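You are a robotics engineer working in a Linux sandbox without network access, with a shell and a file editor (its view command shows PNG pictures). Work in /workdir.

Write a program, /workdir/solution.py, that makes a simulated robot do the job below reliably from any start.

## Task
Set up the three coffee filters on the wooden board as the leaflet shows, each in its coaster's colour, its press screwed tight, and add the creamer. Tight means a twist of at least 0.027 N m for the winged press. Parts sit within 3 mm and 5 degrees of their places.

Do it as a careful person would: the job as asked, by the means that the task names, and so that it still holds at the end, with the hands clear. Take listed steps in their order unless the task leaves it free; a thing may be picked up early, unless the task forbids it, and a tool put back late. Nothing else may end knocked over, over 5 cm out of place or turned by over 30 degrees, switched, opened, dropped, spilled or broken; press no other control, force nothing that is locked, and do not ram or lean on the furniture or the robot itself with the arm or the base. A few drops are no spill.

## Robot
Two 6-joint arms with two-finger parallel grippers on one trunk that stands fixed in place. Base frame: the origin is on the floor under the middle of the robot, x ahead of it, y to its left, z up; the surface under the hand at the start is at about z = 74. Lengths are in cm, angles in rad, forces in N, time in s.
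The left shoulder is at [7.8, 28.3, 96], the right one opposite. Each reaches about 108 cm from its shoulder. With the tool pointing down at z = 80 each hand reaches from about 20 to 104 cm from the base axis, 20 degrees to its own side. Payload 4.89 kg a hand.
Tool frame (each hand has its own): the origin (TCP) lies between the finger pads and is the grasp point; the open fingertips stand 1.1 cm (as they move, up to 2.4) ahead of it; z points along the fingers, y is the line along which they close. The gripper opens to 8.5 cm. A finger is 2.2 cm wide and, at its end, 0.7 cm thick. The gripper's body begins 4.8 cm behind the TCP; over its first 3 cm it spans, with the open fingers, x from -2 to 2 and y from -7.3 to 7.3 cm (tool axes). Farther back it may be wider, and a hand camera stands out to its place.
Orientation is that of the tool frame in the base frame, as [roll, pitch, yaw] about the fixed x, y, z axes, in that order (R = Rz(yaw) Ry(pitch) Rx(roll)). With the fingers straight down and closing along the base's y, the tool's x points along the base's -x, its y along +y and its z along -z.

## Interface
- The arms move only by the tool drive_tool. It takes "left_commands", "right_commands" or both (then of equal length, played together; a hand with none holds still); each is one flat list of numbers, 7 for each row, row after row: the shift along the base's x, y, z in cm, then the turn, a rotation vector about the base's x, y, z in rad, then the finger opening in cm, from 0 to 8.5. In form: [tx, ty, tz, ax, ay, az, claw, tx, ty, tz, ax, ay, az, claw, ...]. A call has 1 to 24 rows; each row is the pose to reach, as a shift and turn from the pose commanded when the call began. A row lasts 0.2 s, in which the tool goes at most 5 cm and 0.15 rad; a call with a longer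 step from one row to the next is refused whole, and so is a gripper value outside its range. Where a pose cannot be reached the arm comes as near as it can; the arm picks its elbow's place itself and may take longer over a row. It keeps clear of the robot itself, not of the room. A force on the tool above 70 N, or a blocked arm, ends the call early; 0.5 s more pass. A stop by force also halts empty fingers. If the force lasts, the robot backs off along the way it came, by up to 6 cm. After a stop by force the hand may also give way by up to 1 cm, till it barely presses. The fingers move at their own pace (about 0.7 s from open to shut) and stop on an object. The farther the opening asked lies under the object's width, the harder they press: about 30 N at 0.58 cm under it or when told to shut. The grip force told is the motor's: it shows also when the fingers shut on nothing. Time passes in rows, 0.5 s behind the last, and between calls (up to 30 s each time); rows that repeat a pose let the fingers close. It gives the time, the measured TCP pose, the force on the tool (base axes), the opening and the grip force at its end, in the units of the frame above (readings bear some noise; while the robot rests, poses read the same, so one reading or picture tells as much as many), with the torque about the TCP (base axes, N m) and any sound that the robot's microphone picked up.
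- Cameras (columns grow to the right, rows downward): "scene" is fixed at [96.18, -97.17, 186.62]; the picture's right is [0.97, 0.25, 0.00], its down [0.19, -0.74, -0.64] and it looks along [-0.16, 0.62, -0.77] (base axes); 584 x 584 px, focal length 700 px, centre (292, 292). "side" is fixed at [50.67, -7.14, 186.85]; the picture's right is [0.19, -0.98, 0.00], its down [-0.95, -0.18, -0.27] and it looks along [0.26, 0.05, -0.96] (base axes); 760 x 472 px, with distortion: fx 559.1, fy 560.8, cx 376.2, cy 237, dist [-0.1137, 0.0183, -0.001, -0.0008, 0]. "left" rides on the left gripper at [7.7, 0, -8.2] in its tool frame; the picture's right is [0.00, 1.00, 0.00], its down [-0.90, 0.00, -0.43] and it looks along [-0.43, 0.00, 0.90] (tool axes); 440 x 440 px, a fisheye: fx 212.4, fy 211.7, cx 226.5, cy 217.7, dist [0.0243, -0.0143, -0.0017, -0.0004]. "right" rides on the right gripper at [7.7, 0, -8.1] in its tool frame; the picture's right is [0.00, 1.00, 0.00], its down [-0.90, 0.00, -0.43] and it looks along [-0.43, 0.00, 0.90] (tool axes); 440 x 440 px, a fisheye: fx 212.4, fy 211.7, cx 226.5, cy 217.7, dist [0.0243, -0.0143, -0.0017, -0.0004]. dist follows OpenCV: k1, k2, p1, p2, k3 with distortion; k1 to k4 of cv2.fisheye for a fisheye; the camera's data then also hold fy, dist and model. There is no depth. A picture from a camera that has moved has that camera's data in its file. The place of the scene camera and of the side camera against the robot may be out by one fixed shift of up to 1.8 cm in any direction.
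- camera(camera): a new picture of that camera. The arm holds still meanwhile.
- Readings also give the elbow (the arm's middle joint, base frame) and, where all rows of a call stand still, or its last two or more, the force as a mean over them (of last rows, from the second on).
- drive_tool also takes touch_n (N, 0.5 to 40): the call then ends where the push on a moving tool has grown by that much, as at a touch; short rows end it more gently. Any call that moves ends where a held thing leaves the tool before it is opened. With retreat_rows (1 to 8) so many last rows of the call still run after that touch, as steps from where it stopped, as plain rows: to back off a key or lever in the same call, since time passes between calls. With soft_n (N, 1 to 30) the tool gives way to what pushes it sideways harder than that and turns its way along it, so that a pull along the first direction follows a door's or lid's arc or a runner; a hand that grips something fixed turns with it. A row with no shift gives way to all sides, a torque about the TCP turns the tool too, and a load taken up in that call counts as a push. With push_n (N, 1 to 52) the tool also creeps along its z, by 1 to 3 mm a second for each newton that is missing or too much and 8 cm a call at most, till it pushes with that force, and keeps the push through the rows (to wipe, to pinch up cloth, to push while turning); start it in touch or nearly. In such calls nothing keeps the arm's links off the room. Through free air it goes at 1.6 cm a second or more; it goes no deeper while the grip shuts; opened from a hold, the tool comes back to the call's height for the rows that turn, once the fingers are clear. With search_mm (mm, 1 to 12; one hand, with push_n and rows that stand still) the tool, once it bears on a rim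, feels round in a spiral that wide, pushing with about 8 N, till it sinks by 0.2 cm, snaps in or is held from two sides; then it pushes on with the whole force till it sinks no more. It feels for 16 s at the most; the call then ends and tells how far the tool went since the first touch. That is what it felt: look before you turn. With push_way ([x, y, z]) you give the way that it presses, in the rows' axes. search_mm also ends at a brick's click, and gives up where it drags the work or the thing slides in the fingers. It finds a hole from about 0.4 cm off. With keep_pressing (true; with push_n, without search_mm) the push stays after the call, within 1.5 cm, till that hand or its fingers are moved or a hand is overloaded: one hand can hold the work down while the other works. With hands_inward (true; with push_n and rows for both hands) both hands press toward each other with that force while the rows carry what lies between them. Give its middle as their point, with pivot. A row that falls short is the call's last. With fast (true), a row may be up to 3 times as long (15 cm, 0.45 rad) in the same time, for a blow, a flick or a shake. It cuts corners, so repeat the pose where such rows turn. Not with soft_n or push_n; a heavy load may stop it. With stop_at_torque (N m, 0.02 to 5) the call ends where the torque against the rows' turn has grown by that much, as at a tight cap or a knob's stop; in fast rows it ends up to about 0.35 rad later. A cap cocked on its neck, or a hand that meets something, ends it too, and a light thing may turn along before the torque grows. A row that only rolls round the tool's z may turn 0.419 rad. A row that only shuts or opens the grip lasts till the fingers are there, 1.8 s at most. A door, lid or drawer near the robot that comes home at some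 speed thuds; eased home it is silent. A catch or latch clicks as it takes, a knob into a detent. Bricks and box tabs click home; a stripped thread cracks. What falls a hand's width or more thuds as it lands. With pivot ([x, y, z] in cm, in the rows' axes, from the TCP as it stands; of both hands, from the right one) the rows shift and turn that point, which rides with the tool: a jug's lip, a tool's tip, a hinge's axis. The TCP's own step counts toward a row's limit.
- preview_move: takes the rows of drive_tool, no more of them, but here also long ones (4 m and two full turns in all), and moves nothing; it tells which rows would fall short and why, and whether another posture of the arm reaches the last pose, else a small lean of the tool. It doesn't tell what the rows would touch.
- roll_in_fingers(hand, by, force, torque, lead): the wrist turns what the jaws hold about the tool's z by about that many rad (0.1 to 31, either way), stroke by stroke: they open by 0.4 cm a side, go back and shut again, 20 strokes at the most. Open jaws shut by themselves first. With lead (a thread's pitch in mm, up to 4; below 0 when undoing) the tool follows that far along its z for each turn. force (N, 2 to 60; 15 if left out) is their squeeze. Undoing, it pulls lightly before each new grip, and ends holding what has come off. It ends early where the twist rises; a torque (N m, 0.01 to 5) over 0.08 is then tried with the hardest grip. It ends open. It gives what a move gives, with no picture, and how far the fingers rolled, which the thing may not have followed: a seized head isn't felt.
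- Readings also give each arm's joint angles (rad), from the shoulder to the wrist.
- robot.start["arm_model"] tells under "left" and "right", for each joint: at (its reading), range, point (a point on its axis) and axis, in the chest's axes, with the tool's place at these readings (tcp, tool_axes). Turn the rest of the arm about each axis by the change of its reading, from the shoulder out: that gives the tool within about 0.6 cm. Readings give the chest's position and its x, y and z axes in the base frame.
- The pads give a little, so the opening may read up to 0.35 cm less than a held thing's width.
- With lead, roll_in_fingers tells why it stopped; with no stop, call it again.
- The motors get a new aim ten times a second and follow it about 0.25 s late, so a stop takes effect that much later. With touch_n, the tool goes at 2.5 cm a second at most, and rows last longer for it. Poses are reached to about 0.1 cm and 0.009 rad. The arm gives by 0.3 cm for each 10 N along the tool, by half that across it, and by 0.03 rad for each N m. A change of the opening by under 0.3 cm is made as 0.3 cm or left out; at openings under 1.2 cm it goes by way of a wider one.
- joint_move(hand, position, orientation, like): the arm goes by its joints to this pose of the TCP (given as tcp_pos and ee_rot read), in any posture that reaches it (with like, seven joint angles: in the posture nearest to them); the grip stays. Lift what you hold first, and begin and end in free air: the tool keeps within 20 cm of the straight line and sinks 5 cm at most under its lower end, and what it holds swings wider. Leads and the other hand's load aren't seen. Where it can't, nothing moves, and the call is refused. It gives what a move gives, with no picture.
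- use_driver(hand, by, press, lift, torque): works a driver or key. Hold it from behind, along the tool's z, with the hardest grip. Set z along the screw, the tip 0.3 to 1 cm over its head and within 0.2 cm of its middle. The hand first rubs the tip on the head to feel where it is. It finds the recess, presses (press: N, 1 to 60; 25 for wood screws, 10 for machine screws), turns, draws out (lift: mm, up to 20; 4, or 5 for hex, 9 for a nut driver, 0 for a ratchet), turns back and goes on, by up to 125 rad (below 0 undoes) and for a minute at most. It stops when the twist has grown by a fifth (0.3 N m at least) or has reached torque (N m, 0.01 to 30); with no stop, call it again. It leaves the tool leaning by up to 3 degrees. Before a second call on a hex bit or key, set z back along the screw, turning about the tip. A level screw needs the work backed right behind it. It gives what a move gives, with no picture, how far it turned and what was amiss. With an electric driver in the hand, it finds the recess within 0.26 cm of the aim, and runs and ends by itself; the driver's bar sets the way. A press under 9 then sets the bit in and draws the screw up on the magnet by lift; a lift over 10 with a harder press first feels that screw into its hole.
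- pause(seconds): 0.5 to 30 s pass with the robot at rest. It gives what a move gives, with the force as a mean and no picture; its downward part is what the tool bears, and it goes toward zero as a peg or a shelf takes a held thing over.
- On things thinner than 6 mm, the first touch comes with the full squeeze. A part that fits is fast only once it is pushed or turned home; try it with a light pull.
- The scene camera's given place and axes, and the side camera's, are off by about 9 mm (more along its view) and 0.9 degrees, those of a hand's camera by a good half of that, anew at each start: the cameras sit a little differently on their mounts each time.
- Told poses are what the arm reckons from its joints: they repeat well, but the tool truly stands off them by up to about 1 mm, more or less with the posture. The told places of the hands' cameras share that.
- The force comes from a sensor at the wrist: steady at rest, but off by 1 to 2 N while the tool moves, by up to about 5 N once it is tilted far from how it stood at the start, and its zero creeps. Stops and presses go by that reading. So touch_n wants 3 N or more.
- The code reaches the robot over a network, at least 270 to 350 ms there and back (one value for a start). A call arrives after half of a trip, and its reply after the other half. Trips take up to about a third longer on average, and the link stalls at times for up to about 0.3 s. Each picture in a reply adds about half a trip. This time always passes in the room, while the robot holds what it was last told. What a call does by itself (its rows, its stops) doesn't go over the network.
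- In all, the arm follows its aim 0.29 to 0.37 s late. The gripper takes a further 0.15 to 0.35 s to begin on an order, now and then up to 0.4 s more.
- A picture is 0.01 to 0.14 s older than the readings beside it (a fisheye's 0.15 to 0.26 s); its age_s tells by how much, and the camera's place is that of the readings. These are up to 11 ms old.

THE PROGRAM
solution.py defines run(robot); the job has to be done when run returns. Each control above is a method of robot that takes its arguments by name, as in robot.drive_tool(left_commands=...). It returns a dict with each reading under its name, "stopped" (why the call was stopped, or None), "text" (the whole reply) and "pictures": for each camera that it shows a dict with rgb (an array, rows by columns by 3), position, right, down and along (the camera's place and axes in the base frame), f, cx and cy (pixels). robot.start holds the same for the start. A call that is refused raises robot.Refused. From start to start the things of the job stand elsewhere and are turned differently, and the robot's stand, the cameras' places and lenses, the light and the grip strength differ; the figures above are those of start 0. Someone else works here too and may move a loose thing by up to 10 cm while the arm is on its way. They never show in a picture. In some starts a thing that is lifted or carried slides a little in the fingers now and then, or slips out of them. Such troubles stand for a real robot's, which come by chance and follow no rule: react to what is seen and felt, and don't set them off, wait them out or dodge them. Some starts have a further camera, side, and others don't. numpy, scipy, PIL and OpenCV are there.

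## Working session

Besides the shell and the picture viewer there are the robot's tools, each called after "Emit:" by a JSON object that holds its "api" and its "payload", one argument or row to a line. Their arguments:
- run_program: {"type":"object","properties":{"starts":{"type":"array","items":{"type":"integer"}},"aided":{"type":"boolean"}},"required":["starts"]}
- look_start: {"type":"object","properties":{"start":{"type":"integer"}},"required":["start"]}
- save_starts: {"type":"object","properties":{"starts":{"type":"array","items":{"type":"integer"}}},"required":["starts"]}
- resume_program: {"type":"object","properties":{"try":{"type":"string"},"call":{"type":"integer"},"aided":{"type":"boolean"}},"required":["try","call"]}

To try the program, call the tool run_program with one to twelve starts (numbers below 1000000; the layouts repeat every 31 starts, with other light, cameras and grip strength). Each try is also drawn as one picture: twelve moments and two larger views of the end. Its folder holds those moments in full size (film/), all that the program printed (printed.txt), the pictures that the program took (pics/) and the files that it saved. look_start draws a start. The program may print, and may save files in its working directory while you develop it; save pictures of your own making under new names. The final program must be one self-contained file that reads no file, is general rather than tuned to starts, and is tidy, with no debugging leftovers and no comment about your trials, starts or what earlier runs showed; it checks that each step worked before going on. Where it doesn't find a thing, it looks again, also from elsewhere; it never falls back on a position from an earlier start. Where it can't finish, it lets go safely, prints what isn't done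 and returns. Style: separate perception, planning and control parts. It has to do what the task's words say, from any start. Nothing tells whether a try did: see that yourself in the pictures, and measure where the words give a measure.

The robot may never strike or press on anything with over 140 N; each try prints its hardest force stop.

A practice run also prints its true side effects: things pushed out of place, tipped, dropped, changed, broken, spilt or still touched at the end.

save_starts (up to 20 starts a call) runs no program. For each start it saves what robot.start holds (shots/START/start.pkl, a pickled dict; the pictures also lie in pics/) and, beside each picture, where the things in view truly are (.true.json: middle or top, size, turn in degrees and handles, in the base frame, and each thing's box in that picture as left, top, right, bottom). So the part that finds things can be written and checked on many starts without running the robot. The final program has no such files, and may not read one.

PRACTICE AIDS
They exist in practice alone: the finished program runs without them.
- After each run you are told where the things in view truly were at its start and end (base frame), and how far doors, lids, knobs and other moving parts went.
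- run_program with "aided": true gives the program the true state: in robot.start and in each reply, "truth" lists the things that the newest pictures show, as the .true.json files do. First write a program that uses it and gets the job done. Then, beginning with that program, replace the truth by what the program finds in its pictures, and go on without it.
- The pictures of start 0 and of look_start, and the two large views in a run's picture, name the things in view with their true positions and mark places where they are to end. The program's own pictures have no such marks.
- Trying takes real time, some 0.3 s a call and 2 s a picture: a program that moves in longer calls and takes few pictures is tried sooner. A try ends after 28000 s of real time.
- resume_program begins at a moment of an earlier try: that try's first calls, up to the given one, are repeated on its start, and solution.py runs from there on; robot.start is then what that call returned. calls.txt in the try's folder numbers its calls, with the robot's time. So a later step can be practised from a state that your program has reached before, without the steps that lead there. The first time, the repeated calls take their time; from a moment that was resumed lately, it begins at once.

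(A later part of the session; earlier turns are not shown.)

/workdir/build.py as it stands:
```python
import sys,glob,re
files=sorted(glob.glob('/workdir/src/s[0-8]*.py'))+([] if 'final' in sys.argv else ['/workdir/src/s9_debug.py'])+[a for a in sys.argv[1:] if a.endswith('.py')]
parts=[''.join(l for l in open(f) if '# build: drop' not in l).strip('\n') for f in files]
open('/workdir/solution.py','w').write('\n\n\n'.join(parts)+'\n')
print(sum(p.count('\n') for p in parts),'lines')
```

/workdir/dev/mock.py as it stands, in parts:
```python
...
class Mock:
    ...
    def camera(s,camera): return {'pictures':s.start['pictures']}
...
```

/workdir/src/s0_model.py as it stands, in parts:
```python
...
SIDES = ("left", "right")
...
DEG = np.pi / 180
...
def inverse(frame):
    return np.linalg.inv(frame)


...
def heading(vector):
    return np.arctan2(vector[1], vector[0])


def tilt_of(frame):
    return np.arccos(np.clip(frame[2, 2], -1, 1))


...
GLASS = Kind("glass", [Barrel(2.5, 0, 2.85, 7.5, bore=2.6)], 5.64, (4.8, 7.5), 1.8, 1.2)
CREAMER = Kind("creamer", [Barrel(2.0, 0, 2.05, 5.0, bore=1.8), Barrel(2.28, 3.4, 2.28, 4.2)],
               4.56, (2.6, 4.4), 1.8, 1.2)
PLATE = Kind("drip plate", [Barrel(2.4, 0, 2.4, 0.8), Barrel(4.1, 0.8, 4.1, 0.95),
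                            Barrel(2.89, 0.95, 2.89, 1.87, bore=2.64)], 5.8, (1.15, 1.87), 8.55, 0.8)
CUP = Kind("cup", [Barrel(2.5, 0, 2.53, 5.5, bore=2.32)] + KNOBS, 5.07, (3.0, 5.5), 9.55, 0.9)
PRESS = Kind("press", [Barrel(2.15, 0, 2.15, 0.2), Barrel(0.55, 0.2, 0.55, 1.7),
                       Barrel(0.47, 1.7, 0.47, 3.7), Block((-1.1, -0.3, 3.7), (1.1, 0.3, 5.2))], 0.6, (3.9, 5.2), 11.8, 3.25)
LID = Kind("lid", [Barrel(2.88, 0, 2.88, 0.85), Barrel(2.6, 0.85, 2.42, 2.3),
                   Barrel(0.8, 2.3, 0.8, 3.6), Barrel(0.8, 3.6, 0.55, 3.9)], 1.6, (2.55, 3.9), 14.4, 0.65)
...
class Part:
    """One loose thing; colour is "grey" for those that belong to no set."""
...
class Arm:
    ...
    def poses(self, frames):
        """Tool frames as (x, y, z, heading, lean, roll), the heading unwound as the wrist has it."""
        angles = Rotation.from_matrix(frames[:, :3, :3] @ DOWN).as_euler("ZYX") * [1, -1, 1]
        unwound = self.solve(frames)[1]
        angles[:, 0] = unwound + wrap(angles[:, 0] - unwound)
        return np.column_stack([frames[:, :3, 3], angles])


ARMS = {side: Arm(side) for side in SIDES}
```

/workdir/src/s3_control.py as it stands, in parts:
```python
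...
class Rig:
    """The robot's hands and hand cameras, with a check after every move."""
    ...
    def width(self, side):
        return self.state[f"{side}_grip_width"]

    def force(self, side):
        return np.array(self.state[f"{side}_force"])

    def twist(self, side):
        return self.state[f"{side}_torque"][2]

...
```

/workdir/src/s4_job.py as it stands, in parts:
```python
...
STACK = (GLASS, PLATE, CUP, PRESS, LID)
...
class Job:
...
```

```bash
cd /workdir && cat > src/s9_debug.py <<'EOF'
from s4_job import *  # build: drop
import pickle as _pickle, time as _time, sys as _sys, traceback as _tb
_run, _look, _photo, _drive = run, Job.look, Rig.photograph, Rig.drive
_LOG = []
_KIND = {"glass": GLASS, "plate": PLATE, "cup": CUP, "lid": LID, "creamer": CREAMER, "press": PRESS}
_STATE = dict(calls=0, rig=None)


def _note(*words):
    rig = _STATE["rig"]
    with open("trace.txt", "a") as f:
        print(f"[{_STATE['calls']:4d} {rig.state['time_s'] if rig else 0:7.1f}]", *words, file=f)


def _where(depth=2):
    names, frame = [], _sys._getframe(depth)
    while frame and len(names) < 4:
        if not frame.f_code.co_name.startswith("_"):
            names.append(frame.f_code.co_name)
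        frame = frame.f_back
    return "<".join(names)


def _photograph(self, side):
    reply = self.robot.camera(camera=side)
    _STATE["calls"] += 1
    self.last_truth = reply.get("truth")
    self.last_data = reply["pictures"][side]
    return self.last_data


def _logged_drive(self, side, frames, **options):
    _STATE["rig"] = self
    _STATE["calls"] += 1
    try:
        return _drive(self, side, frames, **options)
    finally:
        pose = ARMS[side].poses(self.frame(side)[None])[0]
        _note(side[0].upper(), len(frames), options or "", pose[:3].round(2), (pose[3:] / DEG).round(0), "w", self.opening[side].__round__(2), self.width(side),
              self.state[f"{side}_grip_force"], "F", self.force(side), "Tz", self.twist(side), (self.state["stopped"] or "")[:30],
              {k: v for k, v in self.state.items() if "sound" in k or "heard" in k} or "", _where())


def _true_of(part, truth):
    best = None
    for t in truth or []:
        words = t["name"].split()
        if _KIND.get(words[-1]) is part.kind and part.colour in (words[0], "grey"):
            d = np.array(t["centre"]) - part.middle
            if best is None or np.linalg.norm(d) < np.linalg.norm(best[0]):
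                best = (d, t)
    return best


def _versus(label, part, truth):
    best = _true_of(part, truth)
    if best:
        _note("   TRUTH", label, part, "true-believed", best[0].round(2), "true", best[1]["centre"], "tilt", best[1]["tilt"], "/", round(tilt_of(part.frame) / DEG, 1),
              "yaw", best[1]["yaw"], "/", round(heading(part.frame[:, 0]) / DEG))


def _logged_look(self, side):
    picture = _look(self, side)
    record = dict(side=side, data=dict(self.rig.last_data), truth=self.rig.last_truth, mount=self.mounts[side],
                  frames={s: self.rig.frame(s) for s in SIDES}, widths={s: self.rig.width(s) for s in SIDES},
                  board=self.world.board, time=self.rig.state["time_s"], index=len(_LOG), where=_where(), colours=self.world.colours,
                  parts=[(p.kind.name, p.colour, p.frame, p.placed) for p in self.world.parts], leaflet=self.world.leaflet,
                  load=None if self.loads[side] is None else (self.loads[side].part.kind.name, self.loads[side].frame))
    _note("LOOK", len(_LOG), side, _where())
    _LOG.append(None)
    with open("log.pkl", "ab") as f:
        _pickle.dump(record, f)
    return picture


_measure, _regrip, _fit_on_stack, _print = Job.measure_load, Job.regrip, fit_on_stack, print


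def _logged_measure(self, side, picture):
    before = self.loads[side].frame
    result = _measure(self, side, picture)
    change = self.loads[side].frame @ inverse(before)
    _note("   LOAD moved", (self.loads[side].frame - before)[:3, 3].round(2), (Rotation.from_matrix(change[:3, :3]).as_rotvec() / DEG).round(1))
    _versus("load", self.loads[side].part, self.rig.last_truth)
    return result


def _logged_regrip(self, picture, part, tool, limit):
    try:
        return _regrip(self, picture, part, tool, limit)
    finally:
        _versus("regrip", part, self.rig.last_truth)


def fit_on_stack(picture, part, others, **options):
    frame, fit = _fit_on_stack(picture, part, others, **options)
    _note("   STACK", part, options, (frame - part.frame)[:3, 3].round(2), "support", round(fit.support, 2))
    _versus("stack", Part(part.kind, part.colour, frame), _STATE["rig"].last_truth)
    return frame, fit


def print(*words, **options):
    _print(*words, **options)
    if not options:
        _note("PRINT", *words)


Rig.photograph, Rig.drive, Job.look, Job.measure_load, Job.regrip = _photograph, _logged_drive, _logged_look, _logged_measure, _logged_regrip


def run(robot):
    np.set_printoptions(suppress=True, linewidth=200)
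    try:
        _run(robot)
    except Exception:
        print(_tb.format_exc())
    print("cpu", round(_time.process_time(), 1), "sim", _STATE["rig"].state["time_s"])
EOF
python3 build.py && python3 -c "import solution"
```

```text
1817 lines
```

Emit:
{"api": "run_program", "payload": {
  "starts": [1,2,3,4],
  "aided": true
}}

```text
start 1: the program ran to its end; ended at 4623 s after 2132 calls; force stops 0; side effects: none; picture: runs/014_start1/film.png
truly, at the start (base frame, cm): short glass middle [92.8, 38.2, 77.8], turned -86.0 degrees; red drip plate middle [87.5, -7.4, 74.9], turned 0.0 degrees; red brewing cup middle [96.4, -42.4, 76.7], turned 68.0 degrees; red phin lid middle [55.4, 16.1, 75.9], turned 134.0 degrees; short glass middle [79.2, 20.6, 77.8], turned 167.0 degrees; gold drip plate middle [86.8, -21.3, 74.9], turned 150.0 degrees; gold brewing cup middle [76.0, -40.2, 76.7], turned 2.0 degrees; gold phin lid middle [60.4, -17.0, 75.9], turned 60.0 degrees; short glass middle [81.7, 32.9, 77.8], turned 150.0 degrees; blue drip plate middle [87.5, 4.2, 74.9], turned -84.0 degrees; blue brewing cup middle [95.3, -33.9, 76.7], turned -176.0 degrees; blue phin lid middle [107.6, 20.8, 75.9], turned -74.0 degrees; china creamer middle [68.2, 35.3, 76.5], turned -36.0 degrees; winged press middle [63.2, -28.8, 75.6], turned -2.0 degrees; winged press middle [81.4, -32.4, 75.6], turned 113.0 degrees; winged press middle [85.6, -44.7, 75.6], turned 176.0 degrees
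truly, at the end (base frame, cm): short glass middle [73.0, -15.6, 79.6], turned 169.0 degrees; red drip plate middle [73.1, 5.5, 83.6], turned 31.0 degrees; red brewing cup middle [73.1, 5.4, 86.3], turned 133.0 degrees; red phin lid middle [55.4, 16.1, 75.9], turned 134.0 degrees; short glass middle [73.0, 5.5, 79.6], turned 137.0 degrees; gold drip plate middle [73.0, -5.1, 83.6], turned -180.0 degrees; gold brewing cup middle [73.0, -5.0, 86.3], turned 60.0 degrees; gold phin lid middle [60.4, -17.0, 75.9], turned 60.0 degrees; short glass middle [73.0, -5.0, 79.6], turned 90.0 degrees; blue drip plate middle [73.0, -15.6, 83.6], turned -114.0 degrees; blue brewing cup middle [73.1, -15.7, 86.3], turned -120.0 degrees; blue phin lid middle [107.6, 20.8, 75.9], turned -74.0 degrees; china creamer middle [73.0, -23.0, 78.3], turned -142.0 degrees; winged press middle [63.2, -28.8, 75.6], turned -2.0 degrees; winged press middle [81.4, -32.4, 75.6], turned 113.0 degrees; winged press middle [85.6, -44.7, 75.6], turned 176.0 degrees
le with the press of the gold filter: the part could not be brought within reach
the press is not where it was
the press is not where it was
the press is not where it was
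the press is not where it was
the press is not where it was
the press is not where it was
the press is not where it was
the press is not where it was
trouble with the press of the gold filter: the part could not be brought within reach
the press is not where it was
the press is not where it was
the press is not where it was
the press is not where it was
the press is not where it was
the press is not where it was
the press is not where it was
the press is not where it was
trouble with the press of the gold filter: the part could not be brought within reach
the press is not where it was
the press is not where it was
the press is not where it was
the press is not where it was
the press is not where it was
the press is not where it was
the press is not where it was
the press is not where it was
trouble with the press of the blue filter: the part could not be brought within reach
the press is not where it was
the press is not where it was
the press is not where it was
the press is not where it was
the press is not where it was
the press is not where it was
the press is not where it was
the press is not where it was
trouble with the press of the blue filter: the part could not be brought within reach
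the press is not where it was
the press is not where it was
the press is not where it was
the press is not where it was
the press is not where it was
the press is not where it was
the press is not where it was
the press is not where it was
trouble with the press of the blue filter: the part could not be brought within reach
the press is not where it was
the press is not where it was
the press is not where it was
the press is not where it was
the press is not where it was
the press is not where it was
the press is not where it was
the press is not where it was
trouble with the press of the blue filter: the part could not be brought within reach
the press is not where it was
the press is not where it was
the press is not where it was
the press is not where it was
the press is not where it was
the press is not where it was
the press is not where it was
the press is not where it was
trouble with the press of the blue filter: the part could not be brought within reach
NOT DONE: the press of the red filter
NOT DONE: the press of the gold filter
NOT DONE: the press of the blue filter
cpu 324.2 sim 4623.0

start 2: the program ran to its end; ended at 3299 s after 1545 calls; force stops 0; side effects: none; picture: runs/014_start2/film.png
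truly, at the start (base frame, cm): short glass middle [83.2, 31.3, 77.8], turned -61.0 degrees; red drip plate middle [91.1, -3.0, 74.9], turned -100.0 degrees; red brewing cup middle [97.2, -45.8, 76.7], turned 158.0 degrees; red phin lid middle [72.4, 22.5, 75.9], turned 112.0 degrees; short glass middle [86.0, 22.0, 77.8], turned -9.0 degrees; gold drip plate middle [90.4, -17.7, 74.9], turned -41.0 degrees; gold brewing cup middle [84.8, -43.7, 76.7], turned -73.0 degrees; gold phin lid middle [76.5, 44.1, 75.9], turned 53.0 degrees; short glass middle [56.8, 14.1, 77.8], turned -179.0 degrees; blue drip plate middle [91.7, 8.5, 74.9], turned -70.0 degrees; blue brewing cup middle [90.1, -30.3, 76.7], turned -32.0 degrees; blue phin lid middle [64.5, 34.4, 75.9], turned 99.0 degrees; china creamer middle [63.6, 23.2, 76.5], turned 89.0 degrees; winged press middle [75.7, -32.8, 75.6], turned 163.0 degrees; winged press middle [65.0, -29.5, 75.6], turned 67.0 degrees; winged press middle [58.8, -41.3, 75.6], turned 1.0 degrees
truly, at the end (base frame, cm): short glass middle [73.0, -10.5, 79.6], turned -136.0 degrees; red drip plate middle [73.0, 10.5, 83.6], turned 92.0 degrees; red brewing cup middle [73.1, 10.5, 86.3], turned -89.0 degrees; red phin lid middle [72.4, 22.5, 75.9], turned 112.0 degrees; short glass middle [73.0, 0.0, 79.6], turned -55.0 degrees; gold drip plate middle [73.0, 0.0, 83.6], turned 4.0 degrees; gold brewing cup middle [73.0, -0.1, 86.3], turned -104.0 degrees; gold phin lid middle [76.5, 44.1, 75.9], turned 53.0 degrees; short glass middle [73.1, 10.6, 79.6], turned 163.0 degrees; blue drip plate middle [73.1, -10.5, 83.6], turned -116.0 degrees; blue brewing cup middle [73.1, -10.5, 86.3], turned 16.0 degrees; blue phin lid middle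 [64.5, 34.4, 75.9], turned 99.0 degrees; china creamer middle [73.0, -18.0, 78.3], turned 14.0 degrees; winged press middle [75.7, -32.8, 75.6], turned 163.0 degrees; winged press middle [58.9, -17.9, 75.6], turned 136.0 degrees; winged press middle [73.1, 10.5, 87.4], turned -163.0 degrees
e press of the gold filter: the part could not be brought within reach
the press is not where it was
the press is not where it was
the press is not where it was
the press is not where it was
the press is not where it was
the press is not where it was
the press is not where it was
the press is not where it was
trouble with the press of the gold filter: the part could not be brought within reach
the press is not where it was
the press is not where it was
the press is not where it was
the press is not where it was
the press is not where it was
the press is not where it was
the press is not where it was
the press is not where it was
trouble with the press of the gold filter: the part could not be brought within reach
the press is not where it was
the press is not where it was
the press is not where it was
the press is not where it was
the press is not where it was
the press is not where it was
the press is not where it was
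the press is not where it was
trouble with the press of the blue filter: the part could not be brought within reach
the press is not where it was
the press is not where it was
the press is not where it was
the press is not where it was
the press is not where it was
the press is not where it was
the press is not where it was
the press is not where it was
trouble with the press of the blue filter: the part could not be brought within reach
the press is not where it was
the press is not where it was
the press is not where it was
the press is not where it was
the press is not where it was
the press is not where it was
the press is not where it was
the press is not where it was
trouble with the press of the blue filter: the part could not be brought within reach
the press is not where it was
the press is not where it was
the press is not where it was
the press is not where it was
the press is not where it was
the press is not where it was
the press is not where it was
the press is not where it was
trouble with the press of the blue filter: the part could not be brought within reach
the press is not where it was
the press is not where it was
the press is not where it was
the press is not where it was
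the press is not where it was
the press is not where it was
the press is not where it was
the press is not where it was
trouble with the press of the blue filter: the part could not be brought within reach
NOT DONE: screwing the red filter's press tight
NOT DONE: the press of the gold filter
NOT DONE: the press of the blue filter
cpu 214.0 sim 3299.0

start 3: the program ran to its end; ended at 1449 s after 691 calls; force stops 0; side effects: phin press2 is still touched; phin cup1 is still touched; picture: runs/014_start3/film.png
truly, at the start (base frame, cm): short glass middle [92.2, 34.1, 77.8], turned -160.0 degrees; red drip plate middle [84.9, -13.9, 74.9], turned -94.0 degrees; red brewing cup middle [92.7, -24.8, 76.7], turned 65.0 degrees; red phin lid middle [58.1, 17.6, 75.9], turned -125.0 degrees; short glass middle [77.5, 20.7, 77.8], turned -111.0 degrees; gold drip plate middle [71.8, -39.2, 74.9], turned -172.0 degrees; gold brewing cup middle [97.6, -42.3, 76.7], turned 105.0 degrees; gold phin lid middle [58.5, -10.8, 75.9], turned 172.0 degrees; short glass middle [84.8, 9.2, 77.8], turned -51.0 degrees; blue drip plate middle [87.4, -2.2, 74.9], turned -3.0 degrees; blue brewing cup middle [84.0, -35.2, 76.7], turned -108.0 degrees; blue phin lid middle [86.5, 24.4, 75.9], turned -163.0 degrees; china creamer middle [70.2, 32.3, 76.5], turned 32.0 degrees; winged press middle [55.2, -22.9, 75.6], turned -168.0 degrees; winged press middle [76.6, -55.3, 75.6], turned 111.0 degrees; winged press middle [58.8, -48.2, 75.6], turned 86.0 degrees
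truly, at the end (base frame, cm): short glass middle [73.1, -22.2, 80.2], turned 83.0 degrees; red drip plate middle [72.9, 0.5, 83.6], turned -65.0 degrees; red brewing cup middle [84.0, -3.3, 76.5], turned 36.0 degrees; red phin lid middle [58.1, 17.6, 75.9], turned -125.0 degrees; short glass middle [73.1, -10.0, 79.6], turned -171.0 degrees; gold drip plate middle [73.1, -10.1, 83.6], turned -67.0 degrees; gold brewing cup middle [41.8, -25.2, 100.1], turned 129.0 degrees; gold phin lid middle [58.5, -10.8, 75.9], turned 172.0 degrees; short glass middle [73.0, 0.5, 79.6], turned -67.0 degrees; blue drip plate middle [73.4, -24.5, 83.5], turned -37.0 degrees; blue brewing cup middle [73.6, -26.2, 85.7], turned -138.0 degrees; blue phin lid middle [86.5, 24.4, 75.9], turned -163.0 degrees; china creamer middle [73.0, -28.0, 78.3], turned -71.0 degrees; winged press middle [55.2, -22.9, 75.6], turned -168.0 degrees; winged press middle [80.8, -63.2, 75.6], turned 113.0 degrees; winged press middle [41.9, -25.2, 101.1], turned -170.0 degrees
 cup
the red cup is not where it was
the red cup is not where it was
the red cup has moved
the red cup is not where it was
the red cup is not where it was
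the red cup has moved
the red cup is not where it was
the red cup is not where it was
trouble with the cup of the red filter: the part could not be brought within reach
CHECK gold cup [-0.   -0.05  0.03] 1.1 0.68
done: the cup of the gold filter
CHECK blue cup [0.01 0.08 0.16] 1.0 0.7
done: the cup of the blue filter
done: the press of the gold filter
PRESS [-0.01 -0.02 -0.06] 0.3 3 0.6
SCREW 20 0.01 [ 73.11 -10.02  90.79] [-2.2  1.  19.2]
SCREW -6 0.01 [ 73.19 -10.05  90.74] [ 1.4  0.6 18.7]
SCREW 26 0.01 [ 73.14 -10.1   89.61] [-2.2  0.7 18.2]
SCREW -2 0.01 [ 73.22 -10.1   89.52] [ 0.5  0.4 16.9]
trouble with screwing the gold filter's press tight: the fingers shut to 1.1 cm, not to 0.6 cm
PRESS [ 0.   -0.02 -0.25] 1.0 -5 0.52
SCREW 84 0.09 [ 73.26 -10.06  90.76] [-1.1 -0.6 19.5]
SCREW 86 0.11 [ 73.22 -10.06  90.74] [-0.2 -1.2 19.9]
KNOBS 98
trouble with screwing the gold filter's press tight: the arm fell short of a pose
PRESS [ 0.   -0.02 -0.03] 0.2 16 0.13
SCREW 98 0.1 [ 73.13 -10.09  90.73] [-1.7  0.  19.6]
SCREW 86 0.1 [ 73.25 -10.01  90.7 ] [-0.1 -0.4 18.9]
KNOBS 96
trouble with screwing the gold filter's press tight: the arm fell short of a pose
PRESS [-0.01  0.    0.01] 0.1 -17 0.14
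SCREW 90 0.08 [ 73.2  -10.03  90.74] [-0.4 -0.4 19.3]
SCREW 84 0.1 [ 73.2  -10.03  90.72] [-0.3 -1.1 19.4]
KNOBS 92
trouble with screwing the gold filter's press tight: the arm fell short of a pose
PRESS [-0.02  0.03  0.01] 0.1 7 0.09
SCREW 94 0.08 [ 73.09 -10.12  90.75] [-2.7  1.1 18.9]
SCREW 86 0.09 [ 73.14 -10.15  90.73] [-0.2  0.8 19.6]
KNOBS 98
trouble with screwing the gold filter's press tight: the arm fell short of a pose
trouble with the press of the blue filter: the fingers touched something on their way to the press
trouble with the press of the blue filter: the fingers touched something on their way to the press
the press has moved
trouble with the press of the blue filter: the fingers touched something on their way to the press
the press has moved
trouble with the press of the blue filter: the fingers touched something on their way to the press
the press has moved
trouble with the press of the blue filter: the fingers touched something on their way to the press
NOT DONE: the cup of the red filter
NOT DONE: screwing the gold filter's press tight
NOT DONE: the press of the blue filter
cpu 71.0 sim 1448.8

start 4: the program ran to its end; ended at 3441 s after 1592 calls; force stops 0; side effects: none; picture: runs/014_start4/film.png
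truly, at the start (base frame, cm): short glass middle [78.7, 14.7, 77.8], turned 94.0 degrees; red drip plate middle [88.6, -13.8, 74.9], turned -91.0 degrees; red brewing cup middle [94.5, -40.4, 76.7], turned -5.0 degrees; red phin lid middle [61.5, 20.2, 75.9], turned 161.0 degrees; short glass middle [67.2, 33.3, 77.8], turned -46.0 degrees; gold drip plate middle [89.1, -28.9, 74.9], turned 162.0 degrees; gold brewing cup middle [81.5, -42.2, 76.7], turned 71.0 degrees; gold phin lid middle [70.4, 13.6, 75.9], turned -97.0 degrees; short glass middle [90.1, 14.1, 77.8], turned -24.0 degrees; blue drip plate middle [88.0, -0.3, 74.9], turned -139.0 degrees; blue brewing cup middle [60.1, -49.2, 76.7], turned 10.0 degrees; blue phin lid middle [80.4, 26.7, 75.9], turned 62.0 degrees; china creamer middle [89.1, 29.3, 76.5], turned 175.0 degrees; winged press middle [69.6, -62.1, 75.6], turned -122.0 degrees; winged press middle [60.4, -9.8, 75.6], turned 67.0 degrees; winged press middle [56.1, -28.5, 75.6], turned -49.0 degrees
truly, at the end (base frame, cm): short glass middle [73.1, 0.4, 79.6], turned 108.0 degrees; red drip plate middle [73.0, 0.3, 83.6], turned -140.0 degrees; red brewing cup middle [71.6, 0.3, 86.8], turned 93.0 degrees; red phin lid middle [61.5, 20.2, 75.9], turned 161.0 degrees; short glass middle [73.0, -20.5, 79.6], turned -151.0 degrees; gold drip plate middle [73.1, -10.0, 83.6], turned -154.0 degrees; gold brewing cup middle [73.1, -10.0, 86.3], turned 133.0 degrees; gold phin lid middle [70.4, 13.6, 75.9], turned -97.0 degrees; short glass middle [73.0, -10.0, 79.6], turned 21.0 degrees; blue drip plate middle [73.0, -20.5, 83.6], turned 176.0 degrees; blue brewing cup middle [73.1, -20.5, 86.3], turned -44.0 degrees; blue phin lid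 middle [80.4, 26.7, 75.9], turned 62.0 degrees; china creamer middle [73.0, -28.0, 78.3], turned 70.0 degrees; winged press middle [69.6, -62.1, 75.6], turned -122.0 degrees; winged press middle [53.2, -9.9, 75.6], turned 141.0 degrees; winged press middle [70.6, 0.2, 87.1], turned 149.0 degrees
e press of the gold filter: the part could not be brought within reach
the press is not where it was
the press is not where it was
the press is not where it was
the press is not where it was
the press is not where it was
the press is not where it was
the press is not where it was
the press is not where it was
trouble with the press of the gold filter: the part could not be brought within reach
the press is not where it was
the press is not where it was
the press is not where it was
the press is not where it was
the press is not where it was
the press is not where it was
the press is not where it was
the press is not where it was
trouble with the press of the gold filter: the part could not be brought within reach
the press is not where it was
the press is not where it was
the press is not where it was
the press is not where it was
the press is not where it was
the press is not where it was
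the press is not where it was
the press is not where it was
trouble with the press of the blue filter: the part could not be brought within reach
the press is not where it was
the press is not where it was
the press is not where it was
the press is not where it was
the press is not where it was
the press is not where it was
the press is not where it was
the press is not where it was
trouble with the press of the blue filter: the part could not be brought within reach
the press is not where it was
the press is not where it was
the press is not where it was
the press is not where it was
the press is not where it was
the press is not where it was
the press is not where it was
the press is not where it was
trouble with the press of the blue filter: the part could not be brought within reach
the press is not where it was
the press is not where it was
the press is not where it was
the press is not where it was
the press is not where it was
the press is not where it was
the press is not where it was
the press is not where it was
trouble with the press of the blue filter: the part could not be brought within reach
the press is not where it was
the press is not where it was
the press is not where it was
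the press is not where it was
the press is not where it was
the press is not where it was
the press is not where it was
the press is not where it was
trouble with the press of the blue filter: the part could not be brought within reach
NOT DONE: screwing the red filter's press tight
NOT DONE: the press of the gold filter
NOT DONE: the press of the blue filter
cpu 196.8 sim 3441.2
```

```bash
cd /workdir; ls runs/014_start1; grep -v "press is not where" runs/014_start1/printed.txt | head -40; grep -n "PRINT done: the glass" runs/014_start1/trace.txt | head; sed -n 58,110p runs/014_start1/trace.txt | cut -c1-200
```

```text
calls.txt
film
film.png
log.pkl
pics
printed.txt
solution.py
trace.txt
CHECK glass [-0.08 -0.   -0.01] 0.8 0.69
done: the glass of the red filter
CHECK glass [-0.02  0.06  0.02] 0.2 0.63
done: the glass of the gold filter
CHECK creamer [-0.01  0.1   0.06] 1.2 0.65
done: the creamer
CHECK glass [ 0.09 -0.09 -0.03] 0.7 0.62
done: the glass of the blue filter
CHECK red drip plate [-0.02  0.03  0.04] 0.7 0.71
done: the drip plate of the red filter
CHECK gold drip plate [-0.04 -0.03  0.05] 1.0 0.78
done: the drip plate of the gold filter
CHECK blue drip plate [0.05 0.   0.09] 1.4 0.69
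done: the drip plate of the blue filter
CHECK red cup [ 0.14 -0.14  0.07] 0.8 0.71
done: the cup of the red filter
CHECK gold cup [-0.02  0.15 -0.02] 0.7 0.65
done: the cup of the gold filter
CHECK blue cup [ 0.05 -0.2   0.13] 0.8 0.72
done: the cup of the blue filter
trouble with the press of the red filter: the part could not be brought within reach
trouble with the press of the red filter: the part could not be brought within reach
trouble with the press of the red filter: the part could not be brought within reach
trouble with the press of the red filter: the part could not be brought within reach
trouble with the press of the red filter: the part could not be brought within reach
trouble with the press of the gold filter: the part could not be brought within reach
trouble with the press of the gold filter: the part could not be brought within reach
trouble with the press of the gold filter: the part could not be brought within reach
trouble with the press of the gold filter: the part could not be brought within reach
trouble with the press of the gold filter: the part could not be brought within reach
trouble with the press of the blue filter: the part could not be brought within reach
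trouble with the press of the blue filter: the part could not be brought within reach
trouble with the press of the blue filter: the part could not be brought within reach
trouble with the press of the blue filter: the part could not be brought within reach
trouble with the press of the blue filter: the part could not be brought within reach
NOT DONE: the press of the red filter
NOT DONE: the press of the gold filter
NOT DONE: the press of the blue filter
cpu 324.2 sim 4623.0
71:[  60   127.3] PRINT done: the glass of the red filter
99:[  77   163.0] PRINT done: the glass of the gold filter
157:[ 113   244.1] PRINT done: the glass of the blue filter
[  53   114.6]    STACK red coaster {} [ 0.04 -0.01  0.  ] support 0.88
[  54   118.1] L 9  [72.98  5.51 85.08] [-30.  -1.   0.] w 4.84 5.56 39.1 F [-0.2  0.2 -1. ] Tz -0.01   follow<go<bring<set_up
[  55   118.1] LOOK 22 left bring<set_up<do<run
[  55   118.1]    LOAD moved [ 0.03  0.   -0.02] [-0.   0.1 -0. ]
[  55   118.1]    TRUTH load glass true-believed [ 0.05 -0.   -0.02] true [73.0, 5.5, 82.0] tilt 0 / 0.0 yaw 137.0 / -30
[  56   120.5] L 4  [72.91  5.43 84.39] [-30.  -1.   0.] w 4.84 5.56 38.9 F [ 0.2  0.4 -0.9] Tz 0.0   follow<shift_to<bring<set_up
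[  57   123.4] L 11 {'touch_n': 3.0} [73.01  5.49 82.65] [-30.  -1.   0.] w 4.84 5.56 39.2 F [-0.1 -0.1  0.4] Tz 0.0 stopped in row 10 (left hand):  feel_to<bring<set_up<do
[  58   125.0] L 1  [73.01  5.49 82.65] [-30.  -1.   0.] w 6.96 6.96 0.0 F [-0.1 -0.1  0.3] Tz 0.0   open_to<release<set_up<do
[  59   127.3] L 7  [73.01  5.45 88.66] [-30.  -1.   0.] w 6.96 6.96 0.0 F [-0.3  0.  -0.4] Tz -0.03   follow<shift_to<release<set_up
[  60   127.3] LOOK 23 left set_up<do<run<run
[  60   127.3]    STACK glass {'loose': True} [-0.08 -0.   -0.01] support 0.69
[  60   127.3]    TRUTH stack glass true-believed [0.06 0.05 0.06] true [73.0, 5.5, 79.6] tilt 0 / 0.8 yaw 137.0 / -30
[  60   127.3] PRINT CHECK glass [-0.08 -0.   -0.01] 0.8 0.69
[  60   127.3] PRINT done: the glass of the red filter
[  61   130.7] L 1  [73.01  5.45 88.65] [-30.  -1.   0.] w 7.64 7.64 0.0 F [-0.2 -0.1 -0.2] Tz -0.03   open_to<pick<fetch<set_up
[  62   134.1] L 12  [80.74 32.43 87.97] [30. 15. -0.] w 7.64 7.64 0.0 F [-0.2 -0.5  0.3] Tz 0.0   follow<go<pick<fetch
[  63   134.1] LOOK 24 left pick<fetch<set_up<do
[  63   134.1]    TRUTH regrip glass true-believed [0.06 0.07 0.05] true [81.7, 32.9, 77.8] tilt 0 / 0.0 yaw 150.0 / 0
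[  64   136.5] L 4  [80.95 32.35 85.98] [30. 15. -0.] w 7.64 7.64 0.0 F [-0.1 -0.2  0.5] Tz -0.05   follow<shift_to<pick<fetch
[  65   139.8] L 12 {'touch_n': 4.0} [81.55 32.8  80.98] [30. 15. -0.] w 7.64 7.64 0.0 F [-0.2 -0.2  0.4] Tz -0.03   feel_to<pick<fetch<set_up
[  66   139.8] LOOK 25 left pick<fetch<set_up<do
[  66   139.8]    TRUTH regrip glass true-believed [0.07 0.04 0.05] true [81.7, 32.9, 77.8] tilt 0 / 0.0 yaw 150.0 / 0
[  67   142.9] L 1  [81.54 32.81 80.98] [30. 15. -0.] w 4.84 5.6 39.2 F [-0.3 -0.4  0.7] Tz -0.02   open_to<close_on<pick<fetch
[  68   145.1] L 6  [81.5  32.83 83.98] [30. 15. -0.] w 4.84 5.6 39.1 F [ 0.  -0.2 -1. ] Tz -0.04   follow<shift_to<pick<fetch
[  69   150.2] L 20  [78.51 -8.31 86.68] [-29.  15.  -0.] w 4.84 5.6 39.4 F [-0.4  0.1 -1.1] Tz -0.01   follow<go<bring<set_up
[  70   150.2] LOOK 26 left bring<set_up<do<run
[  70   150.2]    LOAD moved [-0.06  0.01 -0.07] [-0.  -0.4  0. ]
[  70   150.2]    TRUTH load glass true-believed [-0.02 -0.04 -0.03] true [78.6, -8.4, 83.5] tilt 0 / 0.3 yaw 90.0 / -60
[  70   150.2]    STACK gold coaster {} [ 0.    0.   -0.01] support 0.92
[  71   153.8] L 9  [72.9  -5.   85.14] [-29.  15.  -0.] w 4.84 5.6 39.3 F [-0.8  0.  -0.8] Tz 0.0   follow<go<bring<set_up
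[  72   153.8] LOOK 27 left bring<set_up<do<run
[  72   153.8]    LOAD moved [ 0.03 -0.04  0.07] [-0.   0.4  0. ]
[  72   153.8]    TRUTH load glass true-believed [-0.   -0.01 -0.02] true [73.0, -5.1, 81.9] tilt 0 / 0.0 yaw 90.0 / -60
[  73   156.2] L 4  [72.91 -5.03 84.6 ] [-30.  15.   0.] w 4.84 5.6 38.8 F [-0.4  0.1 -0.9] Tz -0.01   follow<shift_to<bring<set_up
[  74   159.0] L 11 {'touch_n': 3.0} [72.83 -4.92 82.78] [-30.  15.   0.] w 4.84 5.6 38.9 F [-0.5 -0.6  0. ] Tz 0.01 stopped in row 10 (left hand):  feel_to<bring<set_up<do
[  75   160.6] L 1  [72.83 -4.92 82.78] [-30.  15.   0.] w 7.0 7.0 0.0 F [-0.9 -0.2  0.2] Tz 0.02   open_to<release<set_up<do
[  76   163.0] L 7  [72.17 -4.58 88.75] [-30.  15.   0.] w 7.0 7.0 0.1 F [-0.5 -0.2 -0.2] Tz -0.03   follow<shift_to<release<set_up
[  77   163.0] LOOK 28 left set_up<do<run<run
[  77   163.0]    STACK glass {'loose': True} [-0.02  0.06  0.02] support 0.63
[  77   163.0]    TRUTH stack glass true-believed [-0.03  0.    0.03] true [72.9, -5.0, 79.6] tilt 0 / 0.2 yaw 90.0 / -60
[  77   163.0] PRINT CHECK glass [-0.02  0.06  0.02] 0.2 0.63
[  77   163.0] PRINT done: the glass of the gold filter
[  78   170.1] L 16  [67.58 34.31 85.88] [60. 15.  0.] w 7.0 7.0 0.0 F [ 0.2 -0.2  0.6] Tz -0.01   follow<go<pick<fetch
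[  79   170.1] LOOK 29 left pick<fetch<set_up<do
[  79   170.1]    TRUTH regrip creamer true-believed [-0.03  0.09  0.  ] true [68.2, 35.3, 76.5] tilt 0 / 0.0 yaw -36.0 / 0
[  80   172.1] L 1  [67.58 34.28 85.88] [60. 15. -0.] w 6.56 6.6 0.1 F [ 0.2 -0.2  0.6] Tz -0.02   open_to<pick<fetch<set_up
[  81   173.9] L 4  [67.73 34.35 84.02] [60. 15.  0.] w 6.56 6.6 0.0 F [0.  0.1 0.9] Tz -0.02   follow<shift_to<pick<fetch
[  82   177.3] L 12 {'touch_n': 4.0} [68.07 34.95 79.01] [60. 15.  0.] w 6.56 6.6 0.1 F [-0.2  0.2  0.8] Tz -0.03   feel_to<pick<fetch<set_up
[  83   177.3] LOOK 30 left pick<fetch<set_up<do
[  83   177.3]    TRUTH regrip creamer true-believed [-0.05  0.04  0.  ] true [68.2, 35.3, 76.5] tilt 0 / 0.0 yaw -36.0 / 0
[  84   180.3] L 1  [68.13 35.04 79.03] [60. 15.  0.] w 3.76 4.56 39.1 F [-0.3  0.1  0.7] Tz -0.05   open_to<close_on<pick<fetch
[  85   182.5] L 6  [68.09 35.   81.96] [60. 15.  0.] w 3.76 4.56 38.6 F [ 0.2  0.1 -0.5] Tz -0.03   follow<shift_to<pick<fetch
[  86   188.3] L 22  [72.2   5.02 93.91] [ 8. 15. -0.] w 3.76 4.56 38.9 F [-0.5  0.4 -0.2] Tz -0.06   follow<go<bring<set_up
```

```bash
cd /workdir && for s in 2 3 4; do echo == $s; uniq -c runs/014_start$s/printed.txt | head -45 | cut -c1-150; done
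```

```text
== 2
      1 CHECK glass [ 0.07 -0.06 -0.08] 0.2 0.77
      1 done: the glass of the red filter
      1 CHECK glass [ 0.02  0.04 -0.1 ] 1.0 0.73
      1 done: the glass of the gold filter
      1 CHECK creamer [-0.07  0.19  0.13] 0.8 0.63
      1 done: the creamer
      1 CHECK glass [-0.14 -0.04 -0.08] 1.1 0.67
      1 done: the glass of the blue filter
      1 CHECK red drip plate [-0.02 -0.1   0.1 ] 0.1 0.71
      1 done: the drip plate of the red filter
      1 CHECK gold drip plate [0.07 0.07 0.02] 1.9 0.73
      1 done: the drip plate of the gold filter
      1 CHECK blue drip plate [ 0.02 -0.07  0.08] 0.2 0.74
      1 done: the drip plate of the blue filter
      1 CHECK red cup [ 0.04 -0.15  0.03] 0.6 0.67
      1 done: the cup of the red filter
      1 CHECK gold cup [ 0.01 -0.02  0.07] 0.3 0.7
      1 done: the cup of the gold filter
      1 CHECK blue cup [-0.02  0.01  0.04] 0.6 0.68
      1 done: the cup of the blue filter
      1 done: the press of the red filter
      1 PRESS [ 0.01  0.01 -0.04] 0.3 0 0.53
      1 SCREW 4 0.01 [73.12 10.32 90.79] [-0.4 -0.1 18.4]
      1 SCREW 18 0.03 [73.03 10.33 89.68] [-2.4 -1.8 18.3]
      1 SCREW 0 0.01 [73.03 10.37 89.64] [-0.2  0.6 19.5]
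      1 trouble with screwing the red filter's press tight: the fingers shut to 1.1 cm, not to 0.6 cm
      1 PRESS [ 0.03  0.01 -0.27] 0.1 -13 0.53
      1 SCREW 90 0.12 [73.26 10.55 91.05] [-1.1 -0.7 19.9]
      1 SCREW 92 0.11 [73.28 10.48 89.9 ] [-1.7  0.  18.9]
      1 trouble with screwing the red filter's press tight: the fingers shut to 1.1 cm, not to 0.6 cm
      1 PRESS [ 0.06  0.03 -0.26] 0.4 -1 0.47
      1 SCREW 90 0.15 [73.3  10.59 90.89] [-1.4 -0.8 19.7]
      1 SCREW 92 0.13 [73.32 10.58 89.69] [-1.6 -0.9 18.9]
      1 trouble with screwing the red filter's press tight: the fingers shut to 1.1 cm, not to 0.6 cm
      1 PRESS [ 0.06 -0.   -0.11] 0.3 -2 0.03
      1 SCREW 90 0.11 [73.35 10.44 90.88] [-0.2 -2.5 19.4]
      1 SCREW 82 0.1 [73.34 10.55 89.71] [-1.8  0.2 17.9]
      1 KNOBS 90
      1 trouble with screwing the red filter's press tight: the arm fell short of a pose
      1 PRESS [-0.06  0.01  0.15] 0.7 -2 0.03
      1 SCREW 90 0.1 [73.54 10.52 90.79] [-1.7 -2.3 20. ]
      1 SCREW 78 0.11 [73.55 10.61 89.66] [-2.6 -2.8 18.6]
      1 KNOBS -90
      1 trouble with screwing the red filter's press tight: the arm fell short of a pose
      1 trouble with the press of the gold filter: there is no clear way
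== 3
      1 CHECK glass [-0.13  0.08 -0.02] 1.3 0.74
      1 done: the glass of the red filter
      1 CHECK glass [-0.07  0.11 -0.  ] 1.1 0.7
      1 done: the glass of the gold filter
      1 CHECK creamer [-0.06  0.15  0.11] 0.9 0.6
      1 done: the creamer
      1 CHECK glass [ 0.1  -0.1  -0.04] 0.5 0.64
      1 done: the glass of the blue filter
      1 CHECK red drip plate [-0.04  0.07  0.08] 0.5 0.65
      1 done: the drip plate of the red filter
      1 CHECK gold drip plate [ 0.04 -0.02  0.13] 0.8 0.76
      1 done: the drip plate of the gold filter
      1 CHECK blue drip plate [-0.05 -0.08  0.13] 0.5 0.75
      1 done: the drip plate of the blue filter
      1 trouble with the cup of the red filter: it slipped out of the fingers
      2 the red cup has moved
      1 the red cup is not where it was
      1 the red cup has moved
      1 the red cup is not where it was
      1 trouble with the cup of the red filter: the fingers shut to 6.9 cm, not to 5.1 cm
      1 trouble with the cup of the red filter: the fingers shut to 5.8 cm, not to 5.1 cm
      1 the red cup is no longer where it was
      1 the table has changed
      4 the red cup is not where it was
      1 the red cup has moved
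      1 the red cup is not where it was
      1 trouble with the cup of the red filter: the fingers touched something on their way to the red cup
      2 the red cup is not where it was
      1 the red cup has moved
      2 the red cup is not where it was
      1 the red cup has moved
      2 the red cup is not where it was
      1 trouble with the cup of the red filter: the part could not be brought within reach
      1 CHECK gold cup [-0.   -0.05  0.03] 1.1 0.68
      1 done: the cup of the gold filter
      1 CHECK blue cup [0.01 0.08 0.16] 1.0 0.7
      1 done: the cup of the blue filter
      1 done: the press of the gold filter
      1 PRESS [-0.01 -0.02 -0.06] 0.3 3 0.6
      1 SCREW 20 0.01 [ 73.11 -10.02  90.79] [-2.2  1.  19.2]
      1 SCREW -6 0.01 [ 73.19 -10.05  90.74] [ 1.4  0.6 18.7]
      1 SCREW 26 0.01 [ 73.14 -10.1   89.61] [-2.2  0.7 18.2]
      1 SCREW -2 0.01 [ 73.22 -10.1   89.52] [ 0.5  0.4 16.9]
      1 trouble with screwing the gold filter's press tight: the fingers shut to 1.1 cm, not to 0.6 cm
      1 PRESS [ 0.   -0.02 -0.25] 1.0 -5 0.52
== 4
      1 CHECK glass [ 0.05  0.06 -0.06] 0.3 0.67
      1 done: the glass of the red filter
      1 CHECK glass [-0.02 -0.08  0.01] 0.5 0.66
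      1 done: the glass of the gold filter
      1 CHECK creamer [-0.05  0.16  0.16] 1.6 0.61
      1 done: the creamer
      1 CHECK glass [ 0.01 -0.1   0.05] 0.2 0.54
      1 done: the glass of the blue filter
      1 CHECK red drip plate [-0.04  0.01  0.07] 0.7 0.71
      1 done: the drip plate of the red filter
      1 CHECK gold drip plate [0.04 0.07 0.05] 1.6 0.78
      1 done: the drip plate of the gold filter
      1 CHECK blue drip plate [-0.04  0.03  0.11] 0.5 0.83
      1 done: the drip plate of the blue filter
      1 CHECK red cup [0.   0.   0.05] 0.2 0.65
      1 done: the cup of the red filter
      1 CHECK gold cup [-0.01 -0.1   0.11] 0.6 0.68
      1 done: the cup of the gold filter
      1 CHECK blue cup [-0.07 -0.04  0.09] 1.4 0.71
      1 done: the cup of the blue filter
      1 done: the press of the red filter
      1 PRESS [ 0.02  0.02 -0.07] 0.9 -1 0.55
      1 trouble with screwing the red filter's press tight: it slipped out of the fingers
      1 trouble with screwing the red filter's press tight: stopped in row 3 (right hand): the held thing left the tool; the commanded pose is now the
      1 PRESS [ 0.04  0.01 -0.12] 0.3 -45 0.48
      1 trouble with screwing the red filter's press tight: stopped in row 1 (right hand): the held thing left the tool; the commanded pose is now the
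      1 PRESS [ 0.1  0.  -0.2] 0.9 0 0.55
      1 SCREW 90 0.1 [73.34  0.46 90.83] [-4.3 -1.2 20.1]
      1 SCREW 82 0.11 [73.37  0.51 89.67] [-3.3  0.8 18.3]
      1 trouble with screwing the red filter's press tight: the fingers shut to 1.1 cm, not to 0.6 cm
      1 PRESS [-0.01 -0.01  0.03] 0.6 1 0.16
      1 trouble with screwing the red filter's press tight: the fingers shut to 0.0 cm, not to 0.6 cm
      7 the press is not where it was
      1 trouble with the press of the gold filter: the part could not be brought within reach
      8 the press is not where it was
      1 trouble with the press of the gold filter: the part could not be brought within reach
      8 the press is not where it was
      1 trouble with the press of the gold filter: the part could not be brought within reach
      8 the press is not where it was
      1 trouble with the press of the gold filter: the part could not be brought within reach
      8 the press is not where it was
      1 trouble with the press of the gold filter: the part could not be brought within reach
      8 the press is not where it was
      1 trouble with the press of the blue filter: the part could not be brought within reach
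      8 the press is not where it was
```

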